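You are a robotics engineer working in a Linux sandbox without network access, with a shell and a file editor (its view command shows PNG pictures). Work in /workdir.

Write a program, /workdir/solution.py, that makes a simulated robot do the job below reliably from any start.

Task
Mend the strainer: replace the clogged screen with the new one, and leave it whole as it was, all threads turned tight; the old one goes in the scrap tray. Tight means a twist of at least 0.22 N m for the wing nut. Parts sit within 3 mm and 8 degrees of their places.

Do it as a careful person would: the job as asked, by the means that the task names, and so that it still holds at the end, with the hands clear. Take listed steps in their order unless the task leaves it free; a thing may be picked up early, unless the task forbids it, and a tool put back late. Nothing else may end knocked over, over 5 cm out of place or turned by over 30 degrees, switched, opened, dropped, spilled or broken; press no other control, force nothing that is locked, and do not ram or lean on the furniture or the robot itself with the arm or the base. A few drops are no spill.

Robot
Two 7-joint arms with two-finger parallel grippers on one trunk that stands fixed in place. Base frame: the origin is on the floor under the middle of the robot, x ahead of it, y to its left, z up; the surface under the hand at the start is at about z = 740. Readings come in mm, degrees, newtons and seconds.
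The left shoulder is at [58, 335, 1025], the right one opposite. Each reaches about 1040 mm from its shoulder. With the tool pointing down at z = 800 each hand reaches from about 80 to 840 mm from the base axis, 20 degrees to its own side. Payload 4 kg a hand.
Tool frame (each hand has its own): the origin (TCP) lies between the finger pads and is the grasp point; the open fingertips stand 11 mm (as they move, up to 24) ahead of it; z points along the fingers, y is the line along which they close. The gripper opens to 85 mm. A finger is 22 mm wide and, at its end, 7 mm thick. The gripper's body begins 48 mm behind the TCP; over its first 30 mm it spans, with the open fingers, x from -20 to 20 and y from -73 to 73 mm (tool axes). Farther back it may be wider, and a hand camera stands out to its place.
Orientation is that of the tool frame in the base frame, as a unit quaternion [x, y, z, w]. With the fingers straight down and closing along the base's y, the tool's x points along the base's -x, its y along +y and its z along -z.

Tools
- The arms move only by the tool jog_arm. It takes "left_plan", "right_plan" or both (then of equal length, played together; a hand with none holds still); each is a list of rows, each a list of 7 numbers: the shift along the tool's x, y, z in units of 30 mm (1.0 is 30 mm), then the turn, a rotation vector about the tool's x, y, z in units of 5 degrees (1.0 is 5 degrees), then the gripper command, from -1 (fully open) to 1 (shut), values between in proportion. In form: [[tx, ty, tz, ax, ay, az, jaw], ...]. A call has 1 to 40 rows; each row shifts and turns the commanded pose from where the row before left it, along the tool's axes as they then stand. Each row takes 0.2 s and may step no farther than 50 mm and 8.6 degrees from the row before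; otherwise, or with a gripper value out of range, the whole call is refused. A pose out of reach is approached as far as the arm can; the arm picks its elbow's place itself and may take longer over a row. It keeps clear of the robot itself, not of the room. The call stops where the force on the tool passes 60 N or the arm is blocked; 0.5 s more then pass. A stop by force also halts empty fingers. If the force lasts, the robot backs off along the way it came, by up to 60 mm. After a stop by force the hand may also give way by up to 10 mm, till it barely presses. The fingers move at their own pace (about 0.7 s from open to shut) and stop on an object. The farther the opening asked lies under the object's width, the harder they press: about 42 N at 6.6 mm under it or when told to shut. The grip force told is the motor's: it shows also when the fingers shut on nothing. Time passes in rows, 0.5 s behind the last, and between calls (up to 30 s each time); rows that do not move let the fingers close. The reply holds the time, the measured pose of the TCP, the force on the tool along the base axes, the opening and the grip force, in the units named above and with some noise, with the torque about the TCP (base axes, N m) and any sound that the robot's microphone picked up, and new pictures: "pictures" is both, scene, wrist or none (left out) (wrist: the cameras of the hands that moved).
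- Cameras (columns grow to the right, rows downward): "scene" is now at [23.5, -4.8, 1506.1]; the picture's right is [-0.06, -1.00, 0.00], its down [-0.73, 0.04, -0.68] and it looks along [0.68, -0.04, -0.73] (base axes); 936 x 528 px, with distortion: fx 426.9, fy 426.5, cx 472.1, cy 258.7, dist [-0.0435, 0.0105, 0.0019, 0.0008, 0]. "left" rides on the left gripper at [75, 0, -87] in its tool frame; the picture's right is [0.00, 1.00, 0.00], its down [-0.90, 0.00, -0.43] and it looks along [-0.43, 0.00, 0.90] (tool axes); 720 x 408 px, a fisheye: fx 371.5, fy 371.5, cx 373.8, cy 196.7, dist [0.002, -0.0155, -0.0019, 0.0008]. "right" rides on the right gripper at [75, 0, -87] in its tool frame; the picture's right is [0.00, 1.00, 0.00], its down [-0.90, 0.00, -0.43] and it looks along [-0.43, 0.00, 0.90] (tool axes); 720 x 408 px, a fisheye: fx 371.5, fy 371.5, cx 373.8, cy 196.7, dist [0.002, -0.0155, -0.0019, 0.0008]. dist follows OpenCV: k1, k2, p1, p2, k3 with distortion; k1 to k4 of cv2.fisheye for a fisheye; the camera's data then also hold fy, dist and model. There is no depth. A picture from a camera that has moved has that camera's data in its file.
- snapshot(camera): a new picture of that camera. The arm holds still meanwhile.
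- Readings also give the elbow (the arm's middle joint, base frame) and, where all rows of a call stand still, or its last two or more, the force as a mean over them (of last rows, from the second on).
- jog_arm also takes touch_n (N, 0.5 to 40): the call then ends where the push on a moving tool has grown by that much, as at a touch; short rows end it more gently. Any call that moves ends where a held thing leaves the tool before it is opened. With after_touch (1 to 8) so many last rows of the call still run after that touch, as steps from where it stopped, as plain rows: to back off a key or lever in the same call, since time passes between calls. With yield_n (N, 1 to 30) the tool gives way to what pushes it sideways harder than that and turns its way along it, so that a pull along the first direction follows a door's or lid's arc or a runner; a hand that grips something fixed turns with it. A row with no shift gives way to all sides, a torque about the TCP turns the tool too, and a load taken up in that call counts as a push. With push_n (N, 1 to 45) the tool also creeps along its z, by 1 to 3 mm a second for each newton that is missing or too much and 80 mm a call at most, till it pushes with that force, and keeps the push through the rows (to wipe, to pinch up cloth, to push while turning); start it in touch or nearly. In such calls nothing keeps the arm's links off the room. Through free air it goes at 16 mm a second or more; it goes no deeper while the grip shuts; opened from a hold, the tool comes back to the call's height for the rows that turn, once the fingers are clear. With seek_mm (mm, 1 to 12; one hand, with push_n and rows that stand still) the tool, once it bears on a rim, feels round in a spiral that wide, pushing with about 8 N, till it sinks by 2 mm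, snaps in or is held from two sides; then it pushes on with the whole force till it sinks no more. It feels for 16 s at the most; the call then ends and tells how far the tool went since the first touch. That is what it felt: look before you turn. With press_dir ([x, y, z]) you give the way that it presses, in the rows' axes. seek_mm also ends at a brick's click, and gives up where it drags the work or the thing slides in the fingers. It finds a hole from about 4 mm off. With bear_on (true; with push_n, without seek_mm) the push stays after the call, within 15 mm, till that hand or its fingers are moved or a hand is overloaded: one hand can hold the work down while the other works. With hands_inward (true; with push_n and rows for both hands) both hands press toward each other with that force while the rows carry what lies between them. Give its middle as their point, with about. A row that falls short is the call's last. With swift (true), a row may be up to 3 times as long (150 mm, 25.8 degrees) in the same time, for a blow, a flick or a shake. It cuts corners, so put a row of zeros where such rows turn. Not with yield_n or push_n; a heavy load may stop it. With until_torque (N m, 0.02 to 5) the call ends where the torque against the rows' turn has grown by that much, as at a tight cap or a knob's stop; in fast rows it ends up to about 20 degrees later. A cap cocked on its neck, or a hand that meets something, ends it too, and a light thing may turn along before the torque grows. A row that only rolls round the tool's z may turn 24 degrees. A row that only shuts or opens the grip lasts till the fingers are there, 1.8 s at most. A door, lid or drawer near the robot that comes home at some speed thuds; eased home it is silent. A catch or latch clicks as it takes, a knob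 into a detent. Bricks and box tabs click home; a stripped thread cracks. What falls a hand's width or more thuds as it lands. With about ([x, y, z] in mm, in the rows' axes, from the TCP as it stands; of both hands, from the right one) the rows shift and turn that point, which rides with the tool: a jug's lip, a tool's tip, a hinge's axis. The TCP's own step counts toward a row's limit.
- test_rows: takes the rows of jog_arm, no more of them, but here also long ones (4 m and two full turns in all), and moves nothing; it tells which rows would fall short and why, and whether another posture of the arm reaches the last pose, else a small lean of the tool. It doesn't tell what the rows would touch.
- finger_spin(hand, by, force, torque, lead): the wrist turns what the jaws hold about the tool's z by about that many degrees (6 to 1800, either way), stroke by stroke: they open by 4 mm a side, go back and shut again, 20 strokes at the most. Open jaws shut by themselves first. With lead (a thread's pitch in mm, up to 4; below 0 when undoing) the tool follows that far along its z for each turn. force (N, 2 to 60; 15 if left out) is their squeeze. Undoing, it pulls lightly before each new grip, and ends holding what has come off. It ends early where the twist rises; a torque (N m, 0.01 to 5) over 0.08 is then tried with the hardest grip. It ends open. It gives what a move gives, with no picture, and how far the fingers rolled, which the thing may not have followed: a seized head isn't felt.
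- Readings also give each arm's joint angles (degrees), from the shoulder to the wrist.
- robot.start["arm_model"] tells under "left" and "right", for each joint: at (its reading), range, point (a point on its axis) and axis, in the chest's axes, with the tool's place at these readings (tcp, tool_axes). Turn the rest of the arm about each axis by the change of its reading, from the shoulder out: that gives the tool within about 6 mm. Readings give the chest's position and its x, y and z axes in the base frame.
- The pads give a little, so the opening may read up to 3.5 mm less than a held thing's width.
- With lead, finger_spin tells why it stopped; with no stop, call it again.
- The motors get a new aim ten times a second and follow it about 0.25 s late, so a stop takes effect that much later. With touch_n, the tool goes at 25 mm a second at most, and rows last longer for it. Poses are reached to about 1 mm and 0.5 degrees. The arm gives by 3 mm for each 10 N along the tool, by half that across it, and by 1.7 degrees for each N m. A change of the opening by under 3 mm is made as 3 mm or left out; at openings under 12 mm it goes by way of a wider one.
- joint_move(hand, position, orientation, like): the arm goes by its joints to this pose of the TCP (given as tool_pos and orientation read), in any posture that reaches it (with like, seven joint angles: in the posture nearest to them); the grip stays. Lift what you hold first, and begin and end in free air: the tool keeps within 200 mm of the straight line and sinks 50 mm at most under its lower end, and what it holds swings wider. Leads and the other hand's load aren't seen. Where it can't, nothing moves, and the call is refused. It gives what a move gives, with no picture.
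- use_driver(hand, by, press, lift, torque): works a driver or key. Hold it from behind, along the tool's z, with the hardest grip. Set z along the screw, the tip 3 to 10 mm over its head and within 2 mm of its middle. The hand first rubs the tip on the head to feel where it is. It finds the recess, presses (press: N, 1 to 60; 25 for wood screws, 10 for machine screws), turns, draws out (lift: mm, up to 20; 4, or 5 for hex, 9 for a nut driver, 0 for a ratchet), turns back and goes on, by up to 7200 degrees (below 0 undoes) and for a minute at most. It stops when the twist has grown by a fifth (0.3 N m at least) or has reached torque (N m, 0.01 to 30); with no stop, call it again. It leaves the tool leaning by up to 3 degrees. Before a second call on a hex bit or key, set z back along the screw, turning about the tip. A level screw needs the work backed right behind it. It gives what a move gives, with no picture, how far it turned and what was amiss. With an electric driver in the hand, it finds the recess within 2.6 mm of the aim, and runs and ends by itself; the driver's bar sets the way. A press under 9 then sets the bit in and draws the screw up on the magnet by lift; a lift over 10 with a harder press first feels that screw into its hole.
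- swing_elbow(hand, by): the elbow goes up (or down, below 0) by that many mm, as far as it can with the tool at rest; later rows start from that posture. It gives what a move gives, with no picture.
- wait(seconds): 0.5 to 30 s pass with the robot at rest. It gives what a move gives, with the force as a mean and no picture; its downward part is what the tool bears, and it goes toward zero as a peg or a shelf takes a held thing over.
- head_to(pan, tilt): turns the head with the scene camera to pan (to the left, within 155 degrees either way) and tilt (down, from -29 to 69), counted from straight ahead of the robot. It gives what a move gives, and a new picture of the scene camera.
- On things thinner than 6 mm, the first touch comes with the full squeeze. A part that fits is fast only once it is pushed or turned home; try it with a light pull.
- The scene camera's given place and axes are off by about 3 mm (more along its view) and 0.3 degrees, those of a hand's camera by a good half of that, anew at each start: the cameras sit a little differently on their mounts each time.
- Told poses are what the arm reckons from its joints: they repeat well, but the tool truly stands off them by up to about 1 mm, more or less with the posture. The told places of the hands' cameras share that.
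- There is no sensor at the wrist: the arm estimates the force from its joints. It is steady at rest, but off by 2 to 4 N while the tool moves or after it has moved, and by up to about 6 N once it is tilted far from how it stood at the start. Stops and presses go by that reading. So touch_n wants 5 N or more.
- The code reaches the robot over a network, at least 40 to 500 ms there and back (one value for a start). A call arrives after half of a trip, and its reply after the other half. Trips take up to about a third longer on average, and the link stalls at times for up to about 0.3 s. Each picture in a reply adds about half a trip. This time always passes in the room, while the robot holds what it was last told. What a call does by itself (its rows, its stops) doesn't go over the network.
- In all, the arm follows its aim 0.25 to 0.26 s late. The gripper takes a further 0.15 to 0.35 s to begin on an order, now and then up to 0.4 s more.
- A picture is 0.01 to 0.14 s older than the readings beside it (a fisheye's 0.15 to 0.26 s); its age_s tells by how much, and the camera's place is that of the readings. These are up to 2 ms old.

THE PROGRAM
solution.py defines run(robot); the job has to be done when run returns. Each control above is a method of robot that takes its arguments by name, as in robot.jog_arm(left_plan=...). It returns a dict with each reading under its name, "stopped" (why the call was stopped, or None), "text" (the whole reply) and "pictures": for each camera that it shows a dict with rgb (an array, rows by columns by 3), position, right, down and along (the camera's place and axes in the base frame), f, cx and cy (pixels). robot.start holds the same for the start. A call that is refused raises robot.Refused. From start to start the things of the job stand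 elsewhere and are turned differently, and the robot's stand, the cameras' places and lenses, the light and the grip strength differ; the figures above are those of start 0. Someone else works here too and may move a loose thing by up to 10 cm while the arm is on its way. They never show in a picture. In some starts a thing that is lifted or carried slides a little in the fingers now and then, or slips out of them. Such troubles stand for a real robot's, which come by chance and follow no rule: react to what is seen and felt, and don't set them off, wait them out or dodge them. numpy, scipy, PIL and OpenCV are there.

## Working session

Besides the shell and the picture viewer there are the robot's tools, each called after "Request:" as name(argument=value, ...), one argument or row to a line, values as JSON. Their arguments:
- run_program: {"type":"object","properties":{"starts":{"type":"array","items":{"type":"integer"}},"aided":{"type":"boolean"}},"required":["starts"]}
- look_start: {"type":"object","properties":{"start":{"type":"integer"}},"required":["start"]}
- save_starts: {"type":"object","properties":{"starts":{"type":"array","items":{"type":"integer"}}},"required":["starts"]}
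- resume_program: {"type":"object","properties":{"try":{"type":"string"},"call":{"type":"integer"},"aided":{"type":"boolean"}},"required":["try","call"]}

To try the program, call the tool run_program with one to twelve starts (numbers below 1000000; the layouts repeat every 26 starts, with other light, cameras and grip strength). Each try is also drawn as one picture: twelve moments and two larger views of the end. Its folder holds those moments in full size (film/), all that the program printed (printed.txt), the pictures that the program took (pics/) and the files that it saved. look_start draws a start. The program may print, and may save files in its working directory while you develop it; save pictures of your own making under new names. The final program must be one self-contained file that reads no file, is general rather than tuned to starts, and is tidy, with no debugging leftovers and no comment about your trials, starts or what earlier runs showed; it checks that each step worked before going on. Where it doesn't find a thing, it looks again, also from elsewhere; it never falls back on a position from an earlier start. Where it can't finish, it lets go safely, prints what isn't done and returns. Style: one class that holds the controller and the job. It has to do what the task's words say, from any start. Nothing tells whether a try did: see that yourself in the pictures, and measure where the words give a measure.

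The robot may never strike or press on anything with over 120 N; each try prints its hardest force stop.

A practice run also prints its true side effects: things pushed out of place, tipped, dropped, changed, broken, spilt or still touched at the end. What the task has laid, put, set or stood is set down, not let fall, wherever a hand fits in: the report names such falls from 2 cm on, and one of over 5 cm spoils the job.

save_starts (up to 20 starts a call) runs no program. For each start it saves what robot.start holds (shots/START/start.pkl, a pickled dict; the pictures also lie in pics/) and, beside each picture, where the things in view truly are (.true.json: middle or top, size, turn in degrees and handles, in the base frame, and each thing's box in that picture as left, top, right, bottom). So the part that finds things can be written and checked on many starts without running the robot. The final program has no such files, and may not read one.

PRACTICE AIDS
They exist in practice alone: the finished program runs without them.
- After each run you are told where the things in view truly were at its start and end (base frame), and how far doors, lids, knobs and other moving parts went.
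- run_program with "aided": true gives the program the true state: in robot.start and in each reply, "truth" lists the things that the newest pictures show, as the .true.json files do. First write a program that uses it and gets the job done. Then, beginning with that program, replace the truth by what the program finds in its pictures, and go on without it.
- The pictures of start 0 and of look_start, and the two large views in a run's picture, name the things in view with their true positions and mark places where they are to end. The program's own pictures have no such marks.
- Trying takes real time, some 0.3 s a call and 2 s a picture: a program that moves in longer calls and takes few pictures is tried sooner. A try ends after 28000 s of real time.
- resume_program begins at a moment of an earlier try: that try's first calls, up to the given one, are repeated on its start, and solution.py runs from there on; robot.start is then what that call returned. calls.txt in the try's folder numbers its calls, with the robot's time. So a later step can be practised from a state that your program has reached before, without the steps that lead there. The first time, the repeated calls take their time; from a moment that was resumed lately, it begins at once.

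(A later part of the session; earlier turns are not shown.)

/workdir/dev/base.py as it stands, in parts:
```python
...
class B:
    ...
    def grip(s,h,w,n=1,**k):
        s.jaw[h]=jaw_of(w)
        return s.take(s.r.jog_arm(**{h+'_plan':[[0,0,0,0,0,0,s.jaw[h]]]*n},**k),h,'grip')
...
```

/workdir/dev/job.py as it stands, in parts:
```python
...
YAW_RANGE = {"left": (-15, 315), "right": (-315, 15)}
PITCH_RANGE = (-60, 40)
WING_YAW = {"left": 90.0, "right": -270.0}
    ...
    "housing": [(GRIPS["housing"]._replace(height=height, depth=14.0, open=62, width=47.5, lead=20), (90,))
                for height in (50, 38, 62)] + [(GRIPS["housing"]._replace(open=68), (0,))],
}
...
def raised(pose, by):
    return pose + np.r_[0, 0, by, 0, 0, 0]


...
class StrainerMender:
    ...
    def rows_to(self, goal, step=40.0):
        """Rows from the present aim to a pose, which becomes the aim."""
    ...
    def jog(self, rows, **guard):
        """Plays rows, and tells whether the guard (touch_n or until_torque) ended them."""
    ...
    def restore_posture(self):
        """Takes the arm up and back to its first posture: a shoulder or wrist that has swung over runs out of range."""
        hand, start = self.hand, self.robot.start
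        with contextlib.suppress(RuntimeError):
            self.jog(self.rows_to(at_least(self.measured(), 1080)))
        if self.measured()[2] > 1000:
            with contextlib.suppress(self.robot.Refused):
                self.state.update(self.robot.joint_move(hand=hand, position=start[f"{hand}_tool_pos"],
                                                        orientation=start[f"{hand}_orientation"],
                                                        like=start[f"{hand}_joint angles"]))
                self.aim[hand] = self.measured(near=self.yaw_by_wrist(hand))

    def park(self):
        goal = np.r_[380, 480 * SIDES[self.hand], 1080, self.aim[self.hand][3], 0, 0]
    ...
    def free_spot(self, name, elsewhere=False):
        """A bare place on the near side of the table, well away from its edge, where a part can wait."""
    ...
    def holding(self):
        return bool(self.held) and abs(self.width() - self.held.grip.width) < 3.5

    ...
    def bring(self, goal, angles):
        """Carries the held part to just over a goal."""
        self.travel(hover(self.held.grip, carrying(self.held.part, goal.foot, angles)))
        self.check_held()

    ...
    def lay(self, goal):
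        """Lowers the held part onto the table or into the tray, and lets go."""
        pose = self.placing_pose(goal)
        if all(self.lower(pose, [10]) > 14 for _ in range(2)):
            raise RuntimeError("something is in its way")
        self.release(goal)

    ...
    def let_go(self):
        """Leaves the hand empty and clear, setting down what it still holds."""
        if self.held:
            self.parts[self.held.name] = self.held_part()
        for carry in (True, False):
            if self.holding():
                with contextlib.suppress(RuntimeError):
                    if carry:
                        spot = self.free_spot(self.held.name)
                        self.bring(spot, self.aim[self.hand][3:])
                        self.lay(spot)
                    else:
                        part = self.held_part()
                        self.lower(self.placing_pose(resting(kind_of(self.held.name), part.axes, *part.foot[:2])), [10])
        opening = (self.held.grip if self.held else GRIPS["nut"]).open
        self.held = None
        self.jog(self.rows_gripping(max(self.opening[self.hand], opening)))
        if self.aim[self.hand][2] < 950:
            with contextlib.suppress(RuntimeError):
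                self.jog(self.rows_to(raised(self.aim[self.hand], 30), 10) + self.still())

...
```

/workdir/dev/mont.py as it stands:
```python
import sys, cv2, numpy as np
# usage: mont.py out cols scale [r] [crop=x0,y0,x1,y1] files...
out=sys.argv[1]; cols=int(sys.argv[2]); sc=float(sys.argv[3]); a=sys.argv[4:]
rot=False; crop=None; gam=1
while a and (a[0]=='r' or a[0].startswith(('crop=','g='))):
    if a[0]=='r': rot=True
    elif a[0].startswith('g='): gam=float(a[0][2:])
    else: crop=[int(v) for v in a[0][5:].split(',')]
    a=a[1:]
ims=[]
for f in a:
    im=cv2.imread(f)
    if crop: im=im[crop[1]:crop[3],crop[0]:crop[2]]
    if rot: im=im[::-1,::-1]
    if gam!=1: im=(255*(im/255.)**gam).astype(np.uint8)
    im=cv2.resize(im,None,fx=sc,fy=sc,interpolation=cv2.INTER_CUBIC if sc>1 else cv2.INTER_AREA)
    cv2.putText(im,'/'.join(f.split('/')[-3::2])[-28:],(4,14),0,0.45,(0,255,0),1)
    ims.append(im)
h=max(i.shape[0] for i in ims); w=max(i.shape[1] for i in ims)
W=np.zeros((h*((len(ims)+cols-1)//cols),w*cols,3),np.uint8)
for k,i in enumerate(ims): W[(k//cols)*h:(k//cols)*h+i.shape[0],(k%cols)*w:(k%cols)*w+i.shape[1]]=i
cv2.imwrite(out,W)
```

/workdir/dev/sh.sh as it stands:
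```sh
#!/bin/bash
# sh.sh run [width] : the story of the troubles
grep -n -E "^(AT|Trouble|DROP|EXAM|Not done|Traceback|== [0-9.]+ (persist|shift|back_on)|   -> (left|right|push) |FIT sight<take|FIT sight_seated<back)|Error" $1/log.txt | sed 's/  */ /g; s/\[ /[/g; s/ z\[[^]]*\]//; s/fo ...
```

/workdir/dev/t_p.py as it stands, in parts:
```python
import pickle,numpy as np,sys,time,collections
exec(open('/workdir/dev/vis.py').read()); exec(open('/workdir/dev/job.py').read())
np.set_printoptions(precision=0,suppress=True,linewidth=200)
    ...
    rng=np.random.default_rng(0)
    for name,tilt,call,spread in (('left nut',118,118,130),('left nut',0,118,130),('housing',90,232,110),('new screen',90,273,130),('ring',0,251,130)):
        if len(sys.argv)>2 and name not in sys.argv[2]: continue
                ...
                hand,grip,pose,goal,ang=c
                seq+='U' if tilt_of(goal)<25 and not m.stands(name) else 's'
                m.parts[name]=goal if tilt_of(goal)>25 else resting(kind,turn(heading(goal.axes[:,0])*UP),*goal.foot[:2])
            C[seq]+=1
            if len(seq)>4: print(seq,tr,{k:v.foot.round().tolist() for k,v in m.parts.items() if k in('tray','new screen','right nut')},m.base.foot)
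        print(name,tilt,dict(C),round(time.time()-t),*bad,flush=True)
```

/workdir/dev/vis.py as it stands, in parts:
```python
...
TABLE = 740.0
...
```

```bash
cd /workdir; grep -E "EXP|lift<|take<g l2 .*g=[12][0-9]|_test" runs/030_start137/log.txt | sed 's/ J=\[[^]]*\]//; s/  */ /g' | cut -c1-170; ls runs/030_start137/pics | head -50
```

```text
 #490 1209.3 take<g l2 [448. 79.1 772.4 36.9 30.2 -0.3] d=[ 0.2 -0.2 0. -0.2] F=[-2.5, -0.5, 1.9] Tz=-0.16 w=48.8 g=26.6 
 #491 1210.5 lift<take l3 [447.4 78.8 784.3 37. 30.3 -0.2] d=[-0.4 -0.5 -0.1 -0.1] F=[-1.7, 0.5, -2.9] Tz=-0.17 w=48.5 g=25.5 
EXP 56 30 14 25.5 [([452.0, 82.0, 775.0], 100)]
 #493 1211.8 _test<run l3 [447.9 78.7 796.5 37. 30.3 -0.4] d=[ 0.1 -0.6 0.1 -0.1] F=[-3.3, -0.6, -3.1] Tz=-0.22 w=48.5 g=25.6 
EXP [([451.0, 81.0, 785.0], 113)]
EXP [([451.0, 81.0, 785.0], 113)]
 #497 1218.7 _test<run l8 [448.1 79.1 774.3 36.9 29.8 -0.3] d=[ 0.3 -0.2 1.9 -0.2] F=[-1.6, 0.4, 5.7] Tz=-0.11 w=48.5 g=24.9 
 #498 1221.9 release<_test l7 [433.7 68.6 802.3 36.9 29.8 -0.3] d=[-0.3 -0.2 -0.1 -0.2] F=[-2.1, 0.8, 0.8] Tz=-0.04 w=62.0 g=0.0 
 #512 1271.3 take<g l2 [445.7 80.1 773.2 37.6 20.2 0.1] d=[-0.2 0. -0.1 0.1] F=[-1.3, 0.8, 5.3] Tz=-0.11 w=49.2 g=27.3 
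 #513 1272.6 lift<take l3 [445.9 80. 785. 37.6 20.3 0. ] d=[ 0. -0.1 -0.3 0.1] F=[-2.6, -0.7, -3.3] Tz=-0.07 w=49.2 g=26.2 
EXP 60 20 14 26.2 [([452.0, 85.0, 778.0], 89)]
 #515 1273.8 _test<run l3 [446.4 80.4 797.2 37.6 20.3 0. ] d=[ 0.5 0.3 -0.1 0.1] F=[-1.4, -1.6, -5.2] Tz=-0.13 w=49.2 g=26.5 
EXP [([453.0, 85.0, 790.0], 89)]
EXP [([453.0, 85.0, 790.0], 89)]
 #519 1280.8 _test<run l8 [446. 80.4 773.4 37.5 20.3 0.2] d=[ 0.1 0.3 0.1 -0. ] F=[-1.4, -0.8, -3.5] Tz=0.03 w=48.8 g=27.0 
 #520 1283.1 release<_test l7 [436.8 73.6 803. 37.5 20.3 0. ] d=[-0.4 0.2 -0.3 -0. ] F=[-2.2, 1.3, 1.3] Tz=-0.21 w=62.8 g=0.0 
 #534 1333.1 take<g l2 [443.9 79. 773.8 37.6 0.2 0.2] d=[ 0. -0.1 0.1 0. ] F=[-1.2, -0.7, 2.4] Tz=0.03 w=48.8 g=27.0 
 #535 1334.3 lift<take l3 [443.6 79.1 785.8 37.6 0.3 0.1] d=[-0.3 0. 0.1 0. ] F=[-1.0, -1.8, -4.5] Tz=-0.02 w=48.8 g=27.0 
EXP 66 0 14 27.0 [([453.0, 86.0, 778.0], 89)]
 #537 1335.5 _test<run l3 [443.8 79.3 798.1 37.6 0.3 0.1] d=[-0.1 0.2 0.4 0. ] F=[-0.8, -1.0, -5.6] Tz=-0.02 w=48.8 g=26.2 
EXP [([453.0, 86.0, 790.0], 89)]
EXP [([453.0, 86.0, 790.0], 89)]
 #541 1342.4 _test<run l8 [443.4 79.3 773.9 37.6 0.3 0.1] d=[-0.5 0.2 0.2 0. ] F=[-1.4, -0.5, -2.6] Tz=-0.07 w=48.8 g=26.7 
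 #542 1344.5 release<_test l6 [443.5 78.5 804.4 37.6 0.3 0.1] d=[-0.4 -0.6 0.7 0. ] F=[-1.8, -1.0, 0.4] Tz=-0.21 w=62.8 g=0.0 
 #554 1391.8 take<g l2 [439.4 75.5 775.3 37.7 0.1 -0.1] d=[ 0.4 -0.1 0.7 -0.2] F=[-2.0, -1.8, 2.6] Tz=-0.12 w=48.8 g=27.1 
 #555 1393.0 lift<take l3 [439.4 76. 787. 37.7 0.2 -0.1] d=[ 0.4 0.4 0.4 -0.2] F=[-1.6, -1.3, -4.7] Tz=-0.12 w=48.8 g=26.6 
EXP 72 0 14 26.6 [([453.0, 86.0, 778.0], 89)]
 #557 1394.4 _test<run l3 [438.8 75.6 799.1 37.7 0.2 -0.1] d=[-0.2 -0. 0.5 -0.2] F=[-0.6, -0.7, -5.3] Tz=-0.32 w=48.8 g=26.5 
EXP [([452.0, 86.0, 790.0], 89)]
EXP [([452.0, 86.0, 790.0], 89)]
 #561 1401.2 _test<run l8 [439. 76.1 774.9 37.7 0.2 -0.1] d=[ 0. 0.5 0.3 -0.2] F=[-1.1, -1.0, -1.9] Tz=-0.02 w=48.8 g=26.7 
 #562 1403.4 release<_test l6 [438.7 76.1 805.1 37.7 0.2 -0.1] d=[-0.3 0.5 0.5 -0.2] F=[-1.8, -1.4, -0.1] Tz=-0.09 w=62.8 g=0.1 
 #578 1454.3 take<g l2 [455.3 88.8 768.2 38.3 30. -0.1] d=[-0.1 -0.2 1. 0.3] F=[-3.2, 0.2, 4.0] Tz=-0.2 w=48.8 g=26.1 
 #579 1455.5 lift<take l3 [454.7 89.2 779.5 38.2 30.2 -0. ] d=[-0.7 0.2 0.3 0.1] F=[-1.5, -0.1, -1.9] Tz=-0.07 w=48.5 g=25.0 
EXP 50 30 20 25.0 [([452.0, 87.0, 774.0], 98)]
 #581 1456.7 _test<run l3 [455.1 89. 792.4 38.2 30.3 -0.2] d=[-0.3 -0. 1.2 0.1] F=[-1.4, -1.5, -4.3] Tz=0.0 w=48.5 g=24.5 
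EXP [([452.0, 86.0, 787.0], 98)]
EXP [([452.0, 87.0, 786.0], 98)]
 #585 1463.6 _test<run l8 [455.1 88.6 770.1 38.4 29.7 -0.4] d=[-0.3 -0.4 2.9 0.3] F=[-1.1, 0.5, 5.3] Tz=-0.06 w=48.0 g=25.2 
 #586 1466.8 release<_test l7 [441.2 78.3 798.7 38.4 29.8 -0.3] d=[-0.5 -0.1 1.5 0.3] F=[-2.3, -0.4, 0.4] Tz=-0.06 w=62.0 g=0.0 
 #600 1515.3 take<g l2 [456.6 92.6 773.1 38.4 0.3 -0.1] d=[ 0.5 0.2 -0.1 0. ] F=[-2.1, -0.7, 2.8] Tz=-0.15 w=48.8 g=26.9 
 #601 1516.5 lift<take l3 [455.9 92.4 784.5 38.4 0.6 -0.1] d=[-0.2 -0. -0.7 0. ] F=[-1.7, -1.8, -4.9] Tz=-0.05 w=48.8 g=27.0 
EXP 50 0 14 27.0 [([451.0, 89.0, 777.0], 89)]
 #603 1517.7 _test<run l3 [456. 92.5 796.7 38.4 0.1 -0.1] d=[-0.1 0.1 -0.5 0. ] F=[-0.9, -0.7, -3.9] Tz=-0.06 w=48.8 g=26.3 
EXP [([452.0, 89.0, 790.0], 89)]
EXP [([452.0, 89.0, 790.0], 89)]
 #607 1524.6 _test<run l8 [456.5 92.2 773.2 38.3 0.1 -0.1] d=[ 0.4 -0.2 -0. -0.1] F=[-1.0, -0.8, -2.4] Tz=-0.04 w=48.8 g=26.7 
 #608 1526.8 release<_test l6 [456.1 92.1 803.1 38.4 0.1 -0.1] d=[-0. -0.3 -0.1 0. ] F=[-1.9, -0.6, 1.8] Tz=-0.13 w=62.5 g=0.1 
533_left.json
533_left.png
535_left.json
535_left.png
546_left.json
546_left.png
548_left.json
548_left.png
550_left.json
550_left.png
555_left.json
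555_left.png
557_left.json
557_left.png
569_left.json
569_left.png
571_left.json
571_left.png
573_left.json
573_left.png
578_left.json
578_left.png
580_left.json
580_left.png
592_left.json
592_left.png
594_left.json
594_left.png
596_left.json
596_left.png
601_left.json
601_left.png
603_left.json
603_left.png
612_left.json
612_left.png
614_left.json
614_left.png
616_left.json
616_left.png
622_left.json
622_left.png
624_left.json
624_left.png
637_left.json
637_left.png
639_left.json
639_left.png
641_left.json
641_left.png
```

```bash
cd /workdir; sed -n 995,1040p runs/029_start137/log.txt | sed 's/  */ /g; s/\[ /[/g' | cut -c1-260; tail -30 runs/029_start137/log.txt | sed 's/  */ /g; s/\[ /[/g' | cut -c1-220
```

```text
== 1728.5 shift housing
== 1728.5 choose_shift housing
== 1728.5 free_spot housing
 -> [420. 108.8 850. ]
== 1728.5 free_spot housing
 -> [460. -231.2 850. ]
 -> right 47.5 [428. 95. 816.6 -224.1 -50. 0. ] [473.3 95.3 767.1] 90 [-194.1 40. 0. ]
 #643 1732.3 travel<park l8 [379.7 481. 1079.3 -0.2 0.2 -0.1] d=[-0.3 1. -0.7 -0.1] F=[-2.7, -2.0, 1.3] Tz=0.01 w=85.2 g=0.0 J=[-84, 26, -87, 92, 26, 86, 175] 
== 1732.3 take housing
 #644 1733.1 take<g r1 [377.7 -479.3 1079.9 -57.2 -0.1 0.2] d=[-2.3 0.7 -0.1 -0.2] F=[1.1, -0.3, 0.0] Tz=-0.1 w=62.0 g=0.1 J=[-83, 34, -97, 92, 33, 91, 108] 
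 #645 1742.0 travel<take r29 [427.8 94.3 928.7 -224.2 -50.2 0.1] d=[-0.2 -0.7 -1.9 -0.1] F=[0.9, 0.6, -1.0] Tz=-0.22 w=62.0 g=0.1 J=[60, 57, -25, 61, 60, 100, -134] 
 #646 1742.9 take<g r2 [428. 94.4 929. -224.1 -50.2 0.1] d=[-0. -0.6 -1.6 0. ] F=[0.2, 0.5, -1.0] Tz=-0.18 w=62.0 g=0.1 J=[60, 57, -25, 61, 60, 100, -133] 
 #647 1748.3 settle<take r24 [428.3 93.7 814.6 -224.1 -50.2 0.1] d=[0.3 -1.3 -2. 0. ] F=[-0.3, 1.0, 0.0] Tz=-0.23 w=62.0 g=0.0 J=[61, 66, -23, 64, 61, 91, -142] 
 #648 1749.2 settle<take r2 [428.3 94.5 815.8 -224.1 -50.2 0.1] d=[0.3 -0.5 -0.8 0. ] F=[0.0, 1.4, 0.5] Tz=-0.32 w=62.0 g=0.1 J=[61, 66, -23, 64, 61, 92, -142] 
 #649 1751.2 take<g r2 [428.1 94.7 815.7 -224.1 -50.2 0.1] d=[0.1 -0.3 -0.9 0. ] F=[-0.9, 1.8, -0.1] Tz=-0.35 w=50.0 g=26.4 J=[61, 66, -23, 64, 61, 92, -142] 
 #650 1752.5 lift<take r4 [428.3 94.4 836.4 -224.1 -50.1 0.1] d=[0.3 -0.6 -0.2 0.1] F=[0.6, 0.7, -8.4] Tz=-0.3 w=50.0 g=27.4 J=[61, 64, -23, 64, 60, 93, -140] 
== 1752.5 bring
 #651 1758.3 travel<bring r26 [440.5 103.5 907.4 -194.4 39.8 -0.1] d=[0.4 -0.1 -0.6 -0.3] F=[0.8, -0.5, -4.8] Tz=-0.08 w=50.0 g=26.6 J=[21, 73, -59, 35, 19, 103, -69] 
== 1758.3 lay
 #652 1759.3 lower<<genexpr> r2 [440.3 103.7 907.7 -194.4 39.8 -0.1] d=[0.3 0.2 -0.3 -0.4] F=[1.1, -0.7, -4.6] Tz=-0.08 w=50.0 g=26.8 J=[21, 73, -59, 34, 19, 103, -69] 
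 #653 1765.3 settle<<genexpr> r27 [442.1 104.1 788.4 -193.7 40.6 -0.2] d=[2.1 0.6 6. 0.3] F=[0.4, -0.2, -3.4] Tz=-0.03 w=50.0 g=26.8 J=[20, 82, -58, 37, 23, 95, -64] 
 #654 1766.3 lower<<genexpr> r2 [440.9 103.2 789.1 -194.2 40. -0.3] d=[0.9 -0.3 0.7 -0.2] F=[0.1, 0.7, -2.7] Tz=0.02 w=50.0 g=26.7 J=[19, 81, -58, 39, 23, 93, -64] 
 #655 1767.5 settle<<genexpr> r3 [441.2 102.8 787.9 -194.1 40.9 -0.1] d=[1.2 -0.7 5.5 -0.1] F=[1.3, -0.6, -4.8] Tz=0.04 w=50.0 g=26.6 J=[20, 82, -58, 38, 22, 95, -64] 
!! lay something is in its way
!! shift something is in its way
Trouble with the housing: something is in its way.
== 1767.5 let_go
== 1767.5 free_spot housing
 -> [473.3 95.3 765.3]
== 1767.5 bring
 #656 1769.7 travel<bring r8 [439.4 103.6 907.6 -194. 40.8 -0.1] d=[-0.7 0.1 -0.4 0.1] F=[1.6, 0.7, -5.1] Tz=0.15 w=50.0 g=27.0 J=[21, 73, -60, 33, 19, 104, -68] 
== 1769.7 lay
 #657 1770.7 lower<<genexpr> r2 [439.7 103.5 907.9 -194.1 40.8 -0.1] d=[-0.4 0. -0.1 0. ] F=[1.3, 0.8, -5.2] Tz=0.14 w=50.0 g=26.9 J=[21, 73, -60, 33, 19, 104, -68] 
 #658 1776.6 settle<<genexpr> r27 [440.4 103.7 787.6 -194. 41.2 -0.3] d=[0.3 0.2 6.3 0.1] F=[-0.2, 0.4, -4.6] Tz=0.02 w=50.0 g=26.6 J=[20, 82, -58, 38, 22, 94, -63] 
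 #659 1777.6 lower<<genexpr> r2 [440.3 103.7 787.8 -194. 41. -0.3] d=[0.2 0.2 0.2 0.1] F=[0.9, 0.7, -3.7] Tz=0.07 w=50.0 g=26.8 J=[20, 82, -58, 38, 22, 94, -64] 
 #660 1778.8 settle<<genexpr> r3 [440.7 103.5 786.9 -194. 41.9 -0.2] d=[0.6 0. 5.6 0.1] F=[0.6, 0.8, -3.2] Tz=0.09 w=50.0 g=27.0 J=[20, 83, -57, 36, 21, 95, -63] 
!! lay something is in its way
 #661 1780.1 lower<let_go r3 [485.7 105.8 784.3 -197.8 38.3 -0.5] d=[-8.3 15.7 -2.6 -3.8] F=[-2.9, 1.1, -1.5] Tz=-0.12 w=50.0 g=26.2 J=[22, 84, -55, 26, 22, 98, -62] ['heard: thud', 'stops so far: 1, the hardest at 64 N', 'stopped in row 3 (right hand): the fo
 #662 1781.9 let_go<g r1 [485.8 106. 784.6 -197.9 38.4 -0.3] d=[0.1 0.2 0.3 -0.1] F=[-0.8, 0.5, -0.3] Tz=0.04 w=62.8 g=0.1 J=[22, 84, -55, 26, 22, 98, -62] ['stops so far: 1, the hardest at 64 N']
 #663 1783.3 let_go<g r4 [485.4 105.2 814.5 -197.4 38.6 -0.2] d=[-0.3 -0.6 0.2 0.4] F=[0.1, 0.0, 0.6] Tz=-0.11 w=62.8 g=0.0 J=[23, 82, -55, 25, 21, 101, -62] ['stops so far: 1, the hardest at 64 N']
== 1783.3 search housing
 #664 1788.2 travel<park r21 [379.3 -481.2 1077.3 -197.9 0.2 -0.4] d=[-0.7 -1.2 -2.7 -0.2] F=[0.8, 1.7, 0.8] Tz=-0.15 w=62.8 g=0.1 J=[-84, 27, -88, 92, 27, 87, -23] ['stops so far: 1, the hardest at 64 N']
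 #665 1791.0 travel<views l11 [379.7 93.9 1040.2 -0.2 0.1 0.1] d=[-0.3 -0.7 0.2 -0.2] F=[-2.1, -2.0, 1.6] Tz=-0.04 w=85.2 g=0.1 J=[-9, 26, -69, 91, 25, 79, 117] ['stops so far: 1, the hardest at 64 N']
AT #666 strainer housing [488.0, 110.0, 766.0] yaw 72.0 tilt 89
AT #666 new screen [698.0, -69.0, 759.0] yaw -104.0 tilt 90
AT #666 screen gasket [939.0, 103.0, 744.0] yaw 92.0 tilt 0
 #1062 3188.8 settle<take r2 [421.1 92.4 772.5 -279.4 29.9 -0.3] d=[0.7 0.4 0.1 0.2] F=[0.8, -0.2, 0.4] Tz=0.14 w=62.0 g=0.1 J=[22, 48, -24, 109, -34, 3, -101] ['stops so far: 1, the hardest at 64 N']
 #1063 3189.8 settle<take r2 [420. 91.9 772.4 -279.4 29.9 -0.3] d=[-0.4 -0.1 0. 0.2] F=[0.9, 0.1, 1.6] Tz=0.12 w=62.0 g=0.1 J=[22, 48, -25, 109, -34, 3, -101] ['stops so far: 1, the hardest at 64 N']
 #1064 3191.6 take<g r2 [420.2 91.8 772.8 -279.4 29.7 0.1] d=[-0.2 -0.2 0.4 0.2] F=[2.3, 0.1, 2.4] Tz=0.14 w=48.8 g=26.9 J=[22, 47, -24, 109, -34, 4, -101] ['stops so far: 1, the hardest at 64 N']
 #1065 3193.0 lift<take r4 [420.2 92.4 791.3 -279.6 29.9 0. ] d=[-0.2 0.4 -1.1 0. ] F=[1.3, 0.0, -2.5] Tz=-0.04 w=48.5 g=24.9 J=[23, 45, -23, 109, -35, 7, -102] ['stops so far: 1, the hardest at 64 N']
== 3193.0 bring
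 #1066 3202.0 travel<bring r40 [419.7 101.8 912.7 -99.6 -56.7 0.1] d=[0.2 -0.8 4.7 -0. ] F=[0.5, -0.8, -5.4] Tz=0.3 w=48.5 g=25.2 J=[58, 40, 41, 123, 68, -68, -37] ['stops so far: 1, the hardest at 64 N']
 #1067 3203.1 travel<bring r3 [420. 101.3 909.1 -99.8 -56.8 0.1] d=[0.5 -1.3 1.1 -0.2] F=[1.1, -0.2, -3.6] Tz=0.37 w=48.5 g=24.9 J=[58, 40, 41, 123, 67, -68, -36] ['stops so far: 1, the hardest at 64 N']
== 3203.1 lay
 #1068 3204.1 lower<<genexpr> r2 [418.7 101.8 908.6 -99.4 -57.1 0.5] d=[-0.6 -0.6 0.6 0.3] F=[0.8, 0.4, -3.5] Tz=0.32 w=48.5 g=25.6 J=[58, 40, 41, 124, 67, -68, -35] ['stops so far: 1, the hardest at 64 N']
 #1069 3209.1 settle<<genexpr> r25 [420.5 101.5 816.1 -99.5 -57.6 0.6] d=[1.2 -0.9 23.5 0.2] F=[0.5, 0.5, -2.4] Tz=0.23 w=48.5 g=25.2 J=[54, 55, 36, 124, 55, -76, -23] ['stops so far: 1, the hardest at 64 N']
 #1070 3210.0 lower<<genexpr> r2 [418.6 102.6 817.1 -99.8 -56.7 0.2] d=[-0.7 0.2 1. -0.1] F=[2.0, -1.4, -2.0] Tz=0.42 w=48.5 g=25.6 J=[54, 55, 36, 124, 56, -75, -25] ['stops so far: 1, the hardest at 64 N']
 #1071 3211.1 settle<<genexpr> r6 [418.8 102.9 816.6 -99.8 -57. 0.2] d=[-0.5 0.5 24. -0.1] F=[0.0, -2.0, -1.8] Tz=0.25 w=48.5 g=25.2 J=[54, 55, 35, 124, 56, -75, -24] ['stops so far: 1, the hardest at 64 N']
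!! lay something is in its way
!! shift something is in its way
Trouble with the housing: something is in its way.
STATE 1071
Traceback (most recent call last):
 File "solution.py", line 1474, in run
 try: (globals().get('_test') or _Dev.mend)(m)
 ~~~~~~~~~~~~~~~~~~~~~~~~~~~~~~~~~~~~~^^^
 File "solution.py", line 1484, in _test
 m.mend()
 ~~~~~~^^
 File "solution.py", line 1357, in mend
 while steps and self.persist(*steps[0][1:]):
 ~~~~~~~~~~~~^^^^^^^^^^^^^^^
 File "solution.py", line 1460, in g
 _pickle.dump({k: ({a: tuple(b) if isinstance(b, tuple) else b for a, b in v.items()} if isinstance(v, dict) else tuple(v) if isinstance(v, Sighting) else v) for k, v in vars(s).items() if k not in ('robot', 'state', 'st
 ~~~~~~~~~~~~^^^^^^^^^^^^^^^^^^^^^^^^^^^^^^^^^^^^^^^^^^^^^^^^^^^^^^^^^^^^^^^^^^^^^^^^^^^^^^^^^^^^^^^^^^^^^^^^^^^^^^^^^^^^^^^^^^^^^^^^^^^^^^^^^^^^^^^^^^^^^^^^^^^^^^^^^^^^^^^^^^^^^^^^^^^^^^^^^^^^^^^^^^^^^^^^^^^^^^^^^^^^^^^
_pickle.PicklingError: Can't pickle <class '<run_path>.Load'>: import of module '<run_path>' failed
```

```bash
cd /workdir; python3 - <<'E'
s=open('dev/job.py').read()
s=s.replace('PITCH_RANGE = (-60, 40)','PITCH_RANGE = (-80, 40)')
s=s.replace('for height in (50, 38, 62)]','for height in (66, 58)]')
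old=s[s.index("        for carry in (True, False):"):s.index("        opening = (self.held.grip if self.held")]
new='''        with contextlib.suppress(RuntimeError):
            if self.holding():
                spot = self.free_spot(self.held.name)
                self.bring(spot, self.aim[self.hand][3:])
                self.lay(spot)
        with contextlib.suppress(RuntimeError):
            if self.holding():
                pose = self.aim[self.hand]
                self.jog(self.rows_to(raised(pose, TABLE - pose[2]), 5), touch_n=self.held.grip.touch)
'''
s=s.replace(old,new)
open('dev/job.py','w').write(s)
E
sed -i "s/(('left nut',118,118,130),('left nut',0,118,130),('housing',90,232,110),/(('left nut',118,118,130),('left nut',0,118,130),('housing',90,232,110),('housing',182.5,232,110),/" dev/t_p.py
sed -i "s/seq+='U' if tilt_of(goal)<25 and not m.stands(name) else 's'/seq+=f'U{grip.height:.0f}:{pose[4]:.0f}:{ang[1]:.0f}' if tilt_of(goal)<25 and not m.stands(name) else 's'/; s/if len(seq)>4: print/if seq.count('s')+seq.count('P')>4: print/" dev/t_p.py
timeout 560 python3 dev/t_p.py 25 housing | cut -c1-900
```

```text
housing 90 {'PPNU58:10:-78': 1, 'sU58:10:-78': 2, 'PNU58:10:-78': 1, 'PU58:10:-78': 1, 'U58:10:-78': 13, 'ssU58:10:-78': 1, 'NU58:10:-78': 2, 'X': 2, 'NU58:0:-80': 1, 'PPU58:10:-78': 1} 31 (-106, -47, 98) (-93, -25, -7)
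housing 182.5 {'sU98:-50:40': 3, 'sU58:10:-80': 5, 'sU66:10:-80': 15, 'sU66:20:-70': 2} 12
```

```bash
cd /workdir; dev/sh.sh runs/029_start141 200 | cut -d: -f1- | sed -n 1,200p | grep -v "FIT sight<take" | awk 'NR>14' | head -70
```

```text
186:EXAM left nut 0.69 [607.4 25.3 746. ] t0 h54 T=[608, 25, 752] yaw 54 tilt 0
188:== 437.1 persist set_aside right nut
281:AT #238 wing nut [510, -280, 752] yaw -91 tilt 0
284:== 652.8 persist set_aside housing
305:DROP ('housing', 'set_aside') 9 20
308:Trouble with the housing: practice drop.
315:AT #258 screen gasket [630, -60, 871] yaw -90 tilt 0
316:AT #258 clogged screen [630, -60, 835] yaw -90 tilt 0
317:AT #258 strainer housing [520, -60, 795] yaw -90 tilt 0
335:EXAM housing 0.62 [519.6 -60.3 795. ] t0 h90 T=[520, -60, 795] yaw -90 tilt 0
337:== 788.3 persist set_aside ring
365:AT #290 screen gasket [540, 119, 744] yaw -90 tilt 0
368:== 829.3 persist scrap old screen
383:AT #301 clogged screen [681, -323, 903] yaw -90 tilt 0
393:AT #309 clogged screen [680, -321, 787] yaw -90 tilt 0
396:== 867.2 persist install new screen
408:Trouble with the new screen: the fingers did not get round it.
427:EXAM new screen 0.77 [524.5 -149.2 783.5] t0 h0 T=[525, -148, 783] yaw -31 tilt 0
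443:Trouble with the new screen: the fingers did not get round it.
468:EXAM new screen 0.75 [524.4 -148.9 783.5] t0 h0 T=[525, -148, 783] yaw -31 tilt 0
484:Trouble with the new screen: the fingers did not get round it.
509:EXAM new screen 0.76 [524.4 -149.1 783.5] t0 h0 T=[525, -148, 783] yaw -31 tilt 0
525:Trouble with the new screen: the fingers did not get round it.
550:EXAM new screen 0.78 [524.7 -149.2 783.5] t0 h0 T=[525, -148, 783] yaw -31 tilt 0
572:AT #428 new screen [630, -59, 904] yaw -31 tilt 0
580:AT #435 new screen [630, -61, 835] yaw -31 tilt 0
583:== 1265 persist install ring
606:AT #453 screen gasket [631, -60, 908] yaw -89 tilt 1
613:AT #458 screen gasket [630, -61, 871] yaw -90 tilt 0
616:== 1313.4 persist install housing
631:AT #468 strainer housing [630, -61, 961] yaw -90 tilt 0
638:AT #474 strainer housing [631, -60, 847] yaw -90 tilt 0
641:== 1352.2 persist fasten left nut
645:== 1356.7 shift left nut
658:EXAM left nut 0.67 [607.9 25.3 746. ] t0 h54 T=[608, 25, 752] yaw 54 tilt 0
668:Trouble with the left nut: the fingers cannot get at it.
688:EXAM left nut 0.69 [607.6 25.4 746. ] t0 h54 T=[608, 25, 752] yaw 54 tilt 0
691:== 1421.7 shift left nut
701:Trouble with the left nut: the fingers cannot get at it.
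719:EXAM left nut 0.70 [607.7 25.4 746. ] t0 h54 T=[608, 25, 752] yaw 54 tilt 0
722:== 1459.1 shift left nut
732:Trouble with the left nut: the fingers cannot get at it.
750:EXAM left nut 0.67 [607.9 25.6 746. ] t0 h53 T=[608, 25, 752] yaw 54 tilt 0
753:== 1498.1 shift left nut
763:Trouble with the left nut: the fingers cannot get at it.
781:EXAM left nut 0.70 [607.5 25.6 746. ] t0 h54 T=[608, 25, 752] yaw 54 tilt 0
784:== 1532.5 shift left nut
794:Trouble with the left nut: the fingers cannot get at it.
812:EXAM left nut 0.68 [607.9 25.3 746. ] t0 h54 T=[608, 25, 752] yaw 54 tilt 0
815:== 1566 shift left nut
825:Trouble with the left nut: the fingers cannot get at it.
843:EXAM left nut 0.68 [607.8 25.3 746. ] t0 h53 T=[608, 25, 752] yaw 54 tilt 0
846:== 1597.3 shift left nut
856:Trouble with the left nut: the fingers cannot get at it.
874:EXAM left nut 0.68 [607.5 25.5 746. ] t0 h53 T=[608, 25, 752] yaw 54 tilt 0
877:== 1629.3 shift left nut
887:Trouble with the left nut: the fingers cannot get at it.
905:EXAM left nut 0.68 [607.8 25.4 746. ] t0 h54 T=[608, 25, 752] yaw 54 tilt 0
908:== 1660.3 shift left nut
918:Trouble with the left nut: the fingers cannot get at it.
940:EXAM left nut 0.68 [607.5 25.4 746. ] t0 h54 T=[608, 25, 752] yaw 54 tilt 0
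943:== 1710.9 shift left nut
953:Trouble with the left nut: the fingers cannot get at it.
955:Not done: screw on the left nut, screw on the right nut, retighten the left nut, retighten the right nut.
```

```bash
cd /workdir; sed -n '396,408p;428,443p;552,572p' runs/029_start141/log.txt | sed 's/  */ /g; s/\[ /[/g' | cut -c1-230
```

```text
== 867.2 persist install new screen
== 867.2 choose_grip new screen
 -> ['right', array([524.7, -149.2, 810.7, -75. , 0. , 0. ]), np.float64(-74.89700781072759)]
== 867.2 take new screen
 #310 868.7 take<g r1 [678.8 -321.3 845.5 -44.9 -0. 0. ] d=[-0.4 0. 0. 0. ] F=[0.4, -2.2, -0.4] Tz=-0.05 w=60.5 g=0.1 J=[1, 52, 2, 62, -2, 65, 135] 
 #311 871.4 travel<take r9 [524.5 -149.3 932.8 -74.9 0. 0.2] d=[-0.2 -0.1 0.8 0.1] F=[0.9, -1.7, 0.6] Tz=0.12 w=60.5 g=0.1 J=[26, 31, 9, 86, -5, 62, 88] 
FIT sight<take pic56 new screen 0.69 foot=[524.7 -148.9 740. ] d=[0. 0.4 0. ] hd=0.0 tilt=0 mid=[524.7 -148.9 783.5] T=[525.0, -148.0, 783.0] z[740.0, 827.0] yaw -31.0 tilt 0
 #313 873.0 take<g r2 [524.9 -149.6 932.6 -74.8 -0.1 0.2] d=[0.2 -0.7 0.6 0.2] F=[1.2, -1.9, 0.7] Tz=0.15 w=60.5 g=0.1 J=[26, 31, 9, 86, -5, 63, 88] 
 #314 879.0 settle<take r26 [525. -148.8 809.5 -74.8 -0.1 0.2] d=[0.3 0.1 -1.2 0.2] F=[1.6, -0.8, 0.8] Tz=0.46 w=60.5 g=0.0 J=[26, 41, 7, 94, -7, 45, 90] 
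 #315 880.2 settle<take r2 [525.2 -149. 810.7 -74.8 -0.1 0.2] d=[0.5 -0.1 -0. 0.2] F=[1.1, -0.5, -0.1] Tz=0.26 w=60.5 g=0.1 J=[26, 40, 7, 94, -7, 45, 90] 
FIT sight<take pic57 new screen 0.14 foot=[522. -145. 740.] d=[-2.7 3.9 0. ] hd=0.0 tilt=0 mid=[522. -145. 783.5] T=[525.0, -148.0, 783.0] z[740.0, 827.0] yaw -31.0 tilt 0
!! take the fingers did not get round it
Trouble with the new screen: the fingers did not get round it.
== 944.2 choose_grip new screen
 -> ['right', array([524.5, -149.2, 810.7, -75. , 0. , 0. ]), np.float64(-74.89700781072759)]
== 944.2 take new screen
 #328 945.9 take<g r1 [370.9 -273. 1156.6 0.1 0.2 -0.2] d=[0.1 0.2 0.2 0. ] F=[0.7, -0.4, -0.6] Tz=0.27 w=60.5 g=0.0 J=[117, -27, 69, 87, 26, 101, 135] 
 #329 946.9 restore_posture<travel r1 [370.9 -273. 1156.6 0.1 0.2 -0.2] d=[0. 0. 0. 0.] F=[0.8, -0.3, -0.4] Tz=0.27 w=60.5 g=0.1 J=[117, -27, 69, 87, 26, 101, 135] 
 #330 JOINT_MOVE [117.5, -27.5, 69.5, 87.6, 26.5, 101.4, 135.4] None
 #331 950.9 travel<take r11 [524. -148.6 931.7 -75.2 -0.2 0. ] d=[-0.5 0.6 -0.3 -0.2] F=[0.4, -3.3, -0.3] Tz=0.13 w=60.5 g=0.0 J=[168, -40, 127, 87, 33, 69, 57] 
FIT sight<take pic61 new screen 0.68 foot=[524.6 -148.6 740. ] d=[0.2 0.6 0. ] hd=0.0 tilt=0 mid=[524.6 -148.6 783.5] T=[525.0, -148.0, 783.0] z[740.0, 827.0] yaw -31.0 tilt 0
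 #333 952.6 take<g r2 [524. -148.7 932.1 -75.2 -0.1 0.1] d=[-0.6 -0.1 0.1 -0.2] F=[0.6, -3.5, -0.4] Tz=0.17 w=60.5 g=0.1 J=[168, -40, 127, 87, 33, 69, 58] 
 #334 958.5 settle<take r26 [524. -148. 809.6 -75.2 -0.2 0. ] d=[-0.6 0.6 -1.1 -0.2] F=[1.5, -1.7, 0.2] Tz=0.31 w=60.5 g=0.0 J=[171, -49, 134, 95, 42, 53, 51] 
 #335 959.8 settle<take r2 [524.1 -148. 810. -75.2 -0.1 0.1] d=[-0.5 0.6 -0.7 -0.2] F=[1.5, -1.6, 0.0] Tz=0.31 w=60.5 g=0.1 J=[171, -49, 134, 95, 42, 53, 51] 
 #336 960.9 settle<take r2 [524. -148.8 809.7 -75.2 -0.2 0.1] d=[-0.6 -0.2 -1. -0.2] F=[1.8, -1.3, 0.0] Tz=0.33 w=60.5 g=0.0 J=[171, -49, 134, 95, 42, 53, 51] 
 #337 962.1 settle<take r2 [525. -148.9 810.9 -75.2 -0.1 0.1] d=[0.4 -0.3 0.2 -0.2] F=[1.7, -1.5, -0.3] Tz=0.29 w=60.5 g=0.0 J=[171, -49, 134, 95, 42, 54, 51] 
FIT sight<take pic62 new screen 0.14 foot=[521.6 -145.1 740. ] d=[-3.1 3.5 0. ] hd=0.0 tilt=0 mid=[521.6 -145.1 783.5] T=[525.0, -148.0, 783.0] z[740.0, 827.0] yaw -31.0 tilt 0
!! take the fingers did not get round it
Trouble with the new screen: the fingers did not get round it.
 -> ['left', array([524.3, -147.7, 810.6, 105. , -10. , 0. ]), np.float64(105.10299218927238)]
 #412 1220.2 restore_posture<travel r1 [370.6 -273. 1156.6 -0.1 -0. 0.2] d=[0. -0.1 -0.1 0. ] F=[1.6, -1.8, -0.4] Tz=0.03 w=85.3 g=0.1 J=[117, -28, 69, 87, 26, 101, 134] 
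 #413 JOINT_MOVE [117.8, -28.1, 69.2, 87.5, 26.6, 101.7, 134.7] None
 #414 1223.5 travel<park r7 [379.8 -480.4 1080.7 -0.1 0.1 -0.1] d=[-0.2 -0.4 0.7 0. ] F=[0.4, 0.2, -0.3] Tz=0.19 w=85.3 g=0.0 J=[98, -47, 66, 95, 44, 103, 150] 
== 1223.5 take new screen
 #415 1225.1 take<g l1 [380.1 480. 1078.9 -0.1 0.3 0. ] d=[0.1 0. -1.1 0. ] F=[-0.4, -1.4, -0.8] Tz=-0.01 w=60.5 g=0.0 J=[91, -35, 77, 95, 34, 91, 165] 
 #416 1226.1 restore_posture<travel l1 [380.1 480. 1078.9 -0.2 0.8 0.1] d=[0. 0. -1.1 -0.1] F=[-1.2, -0.4, -2.0] Tz=-0.11 w=60.5 g=0.2 J=[91, -35, 76, 96, 35, 92, 164] 
 #417 JOINT_MOVE [39.2, 9.0, 3.2, 73.8, -0.5, 97.3, 144.1] None
 #418 1234.5 travel<take l16 [524.9 -147.5 933.4 105.2 -10.1 0.1] d=[0.6 0.2 1.4 0.2] F=[-0.5, 0.2, -0.1] Tz=-0.1 w=60.5 g=0.0 J=[51, 48, 19, 55, -21, 70, 41] 
FIT sight<take pic76 new screen 0.72 foot=[525.4 -148.7 740. ] d=[0.7 0.5 0. ] hd=0.0 tilt=0 mid=[525.4 -148.7 783.5] T=[525.0, -148.0, 783.0] z[740.0, 827.0] yaw -31.0 tilt 0
 #420 1236.2 take<g l2 [526. -147.3 933.3 105.2 -10.1 0.1] d=[1. -0.1 1.3 0.2] F=[-1.4, 1.2, -2.6] Tz=0.03 w=60.5 g=0.1 J=[51, 48, 19, 54, -21, 71, 41] 
 #421 1242.2 settle<take l26 [526.9 -148.6 811.1 105.2 -10.1 0.1] d=[1.9 -1.4 0.5 0.2] F=[-0.9, 1.0, 0.3] Tz=0.08 w=60.5 g=0.0 J=[51, 55, 17, 63, -24, 55, 45] 
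 #422 1243.4 settle<take l2 [525.9 -147.5 811.8 105.2 -10.1 0.1] d=[0.9 -0.3 1.2 0.2] F=[-0.2, 1.1, -0.6] Tz=-0.1 w=60.5 g=0.0 J=[51, 55, 17, 64, -24, 55, 45] 
 #423 1244.6 settle<take l2 [524.9 -147.4 810.7 105.2 -10.1 0.1] d=[-0.1 -0.2 0.1 0.2] F=[-0.6, 0.1, -0.3] Tz=-0.09 w=60.5 g=0.0 J=[51, 55, 17, 64, -24, 55, 45] 
FIT sight<take pic77 new screen 0.67 foot=[525.7 -148.5 740. ] d=[0.3 0.1 0. ] hd=0.0 tilt=0 mid=[525.7 -148.5 783.5] T=[525.0, -148.0, 783.0] z[740.0, 827.0] yaw -31.0 tilt 0
 #425 1246.8 take<g l2 [525.2 -147.4 810.9 105.2 -10.1 -0. ] d=[0.2 -0.2 0.3 0.2] F=[-0.9, 0.1, -0.5] Tz=-0.05 w=38.3 g=43.5 J=[51, 55, 17, 64, -24, 55, 45] 
 #426 1248.6 lift<take l5 [525. -148.5 833.3 105.2 -10.2 -0. ] d=[-0. -1.3 0.7 0.2] F=[0.8, -2.9, -2.9] Tz=-0.22 w=38.3 g=43.9 J=[51, 53, 17, 63, -23, 57, 44] 
== 1248.6 bring
 #427 1251.8 travel<bring l12 [630.2 -57.9 931. 105.2 -10.1 -0. ] d=[0.2 1.5 -1. 0.1] F=[0.3, 0.9, -1.1] Tz=-0.25 w=38.3 g=43.8 J=[37, 53, 18, 44, -22, 77, 51] 
== 1251.8 insert
AT #428 new screen [630.0, -59.0, 904.0] yaw -31.0 tilt 0
```

```bash
cd /workdir; python3 dev/mont.py h1 2 0.9 runs/029_start141/mine/56.jpg runs/029_start141/mine/57.jpg; ls -t v | head -2
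```

```text
a.png
b.pngTraceback (most recent call last):
  File "/workdir/dev/mont.py", line 22, in <module>
    cv2.imwrite(out,W)
    ~~~~~~~~~~~^^^^^^^
cv2.error: OpenCV(4.12.0) /io/opencv/modules/imgcodecs/src/loadsave.cpp:1051: error: (-2:Unspecified error) could not find a writer for the specified extension in function 'imwrite_'
```

```bash
cd /workdir; python3 dev/mont.py v/a.png 2 0.9 runs/029_start141/mine/56.jpg runs/029_start141/mine/57.jpg
```

```text
(no output)
```

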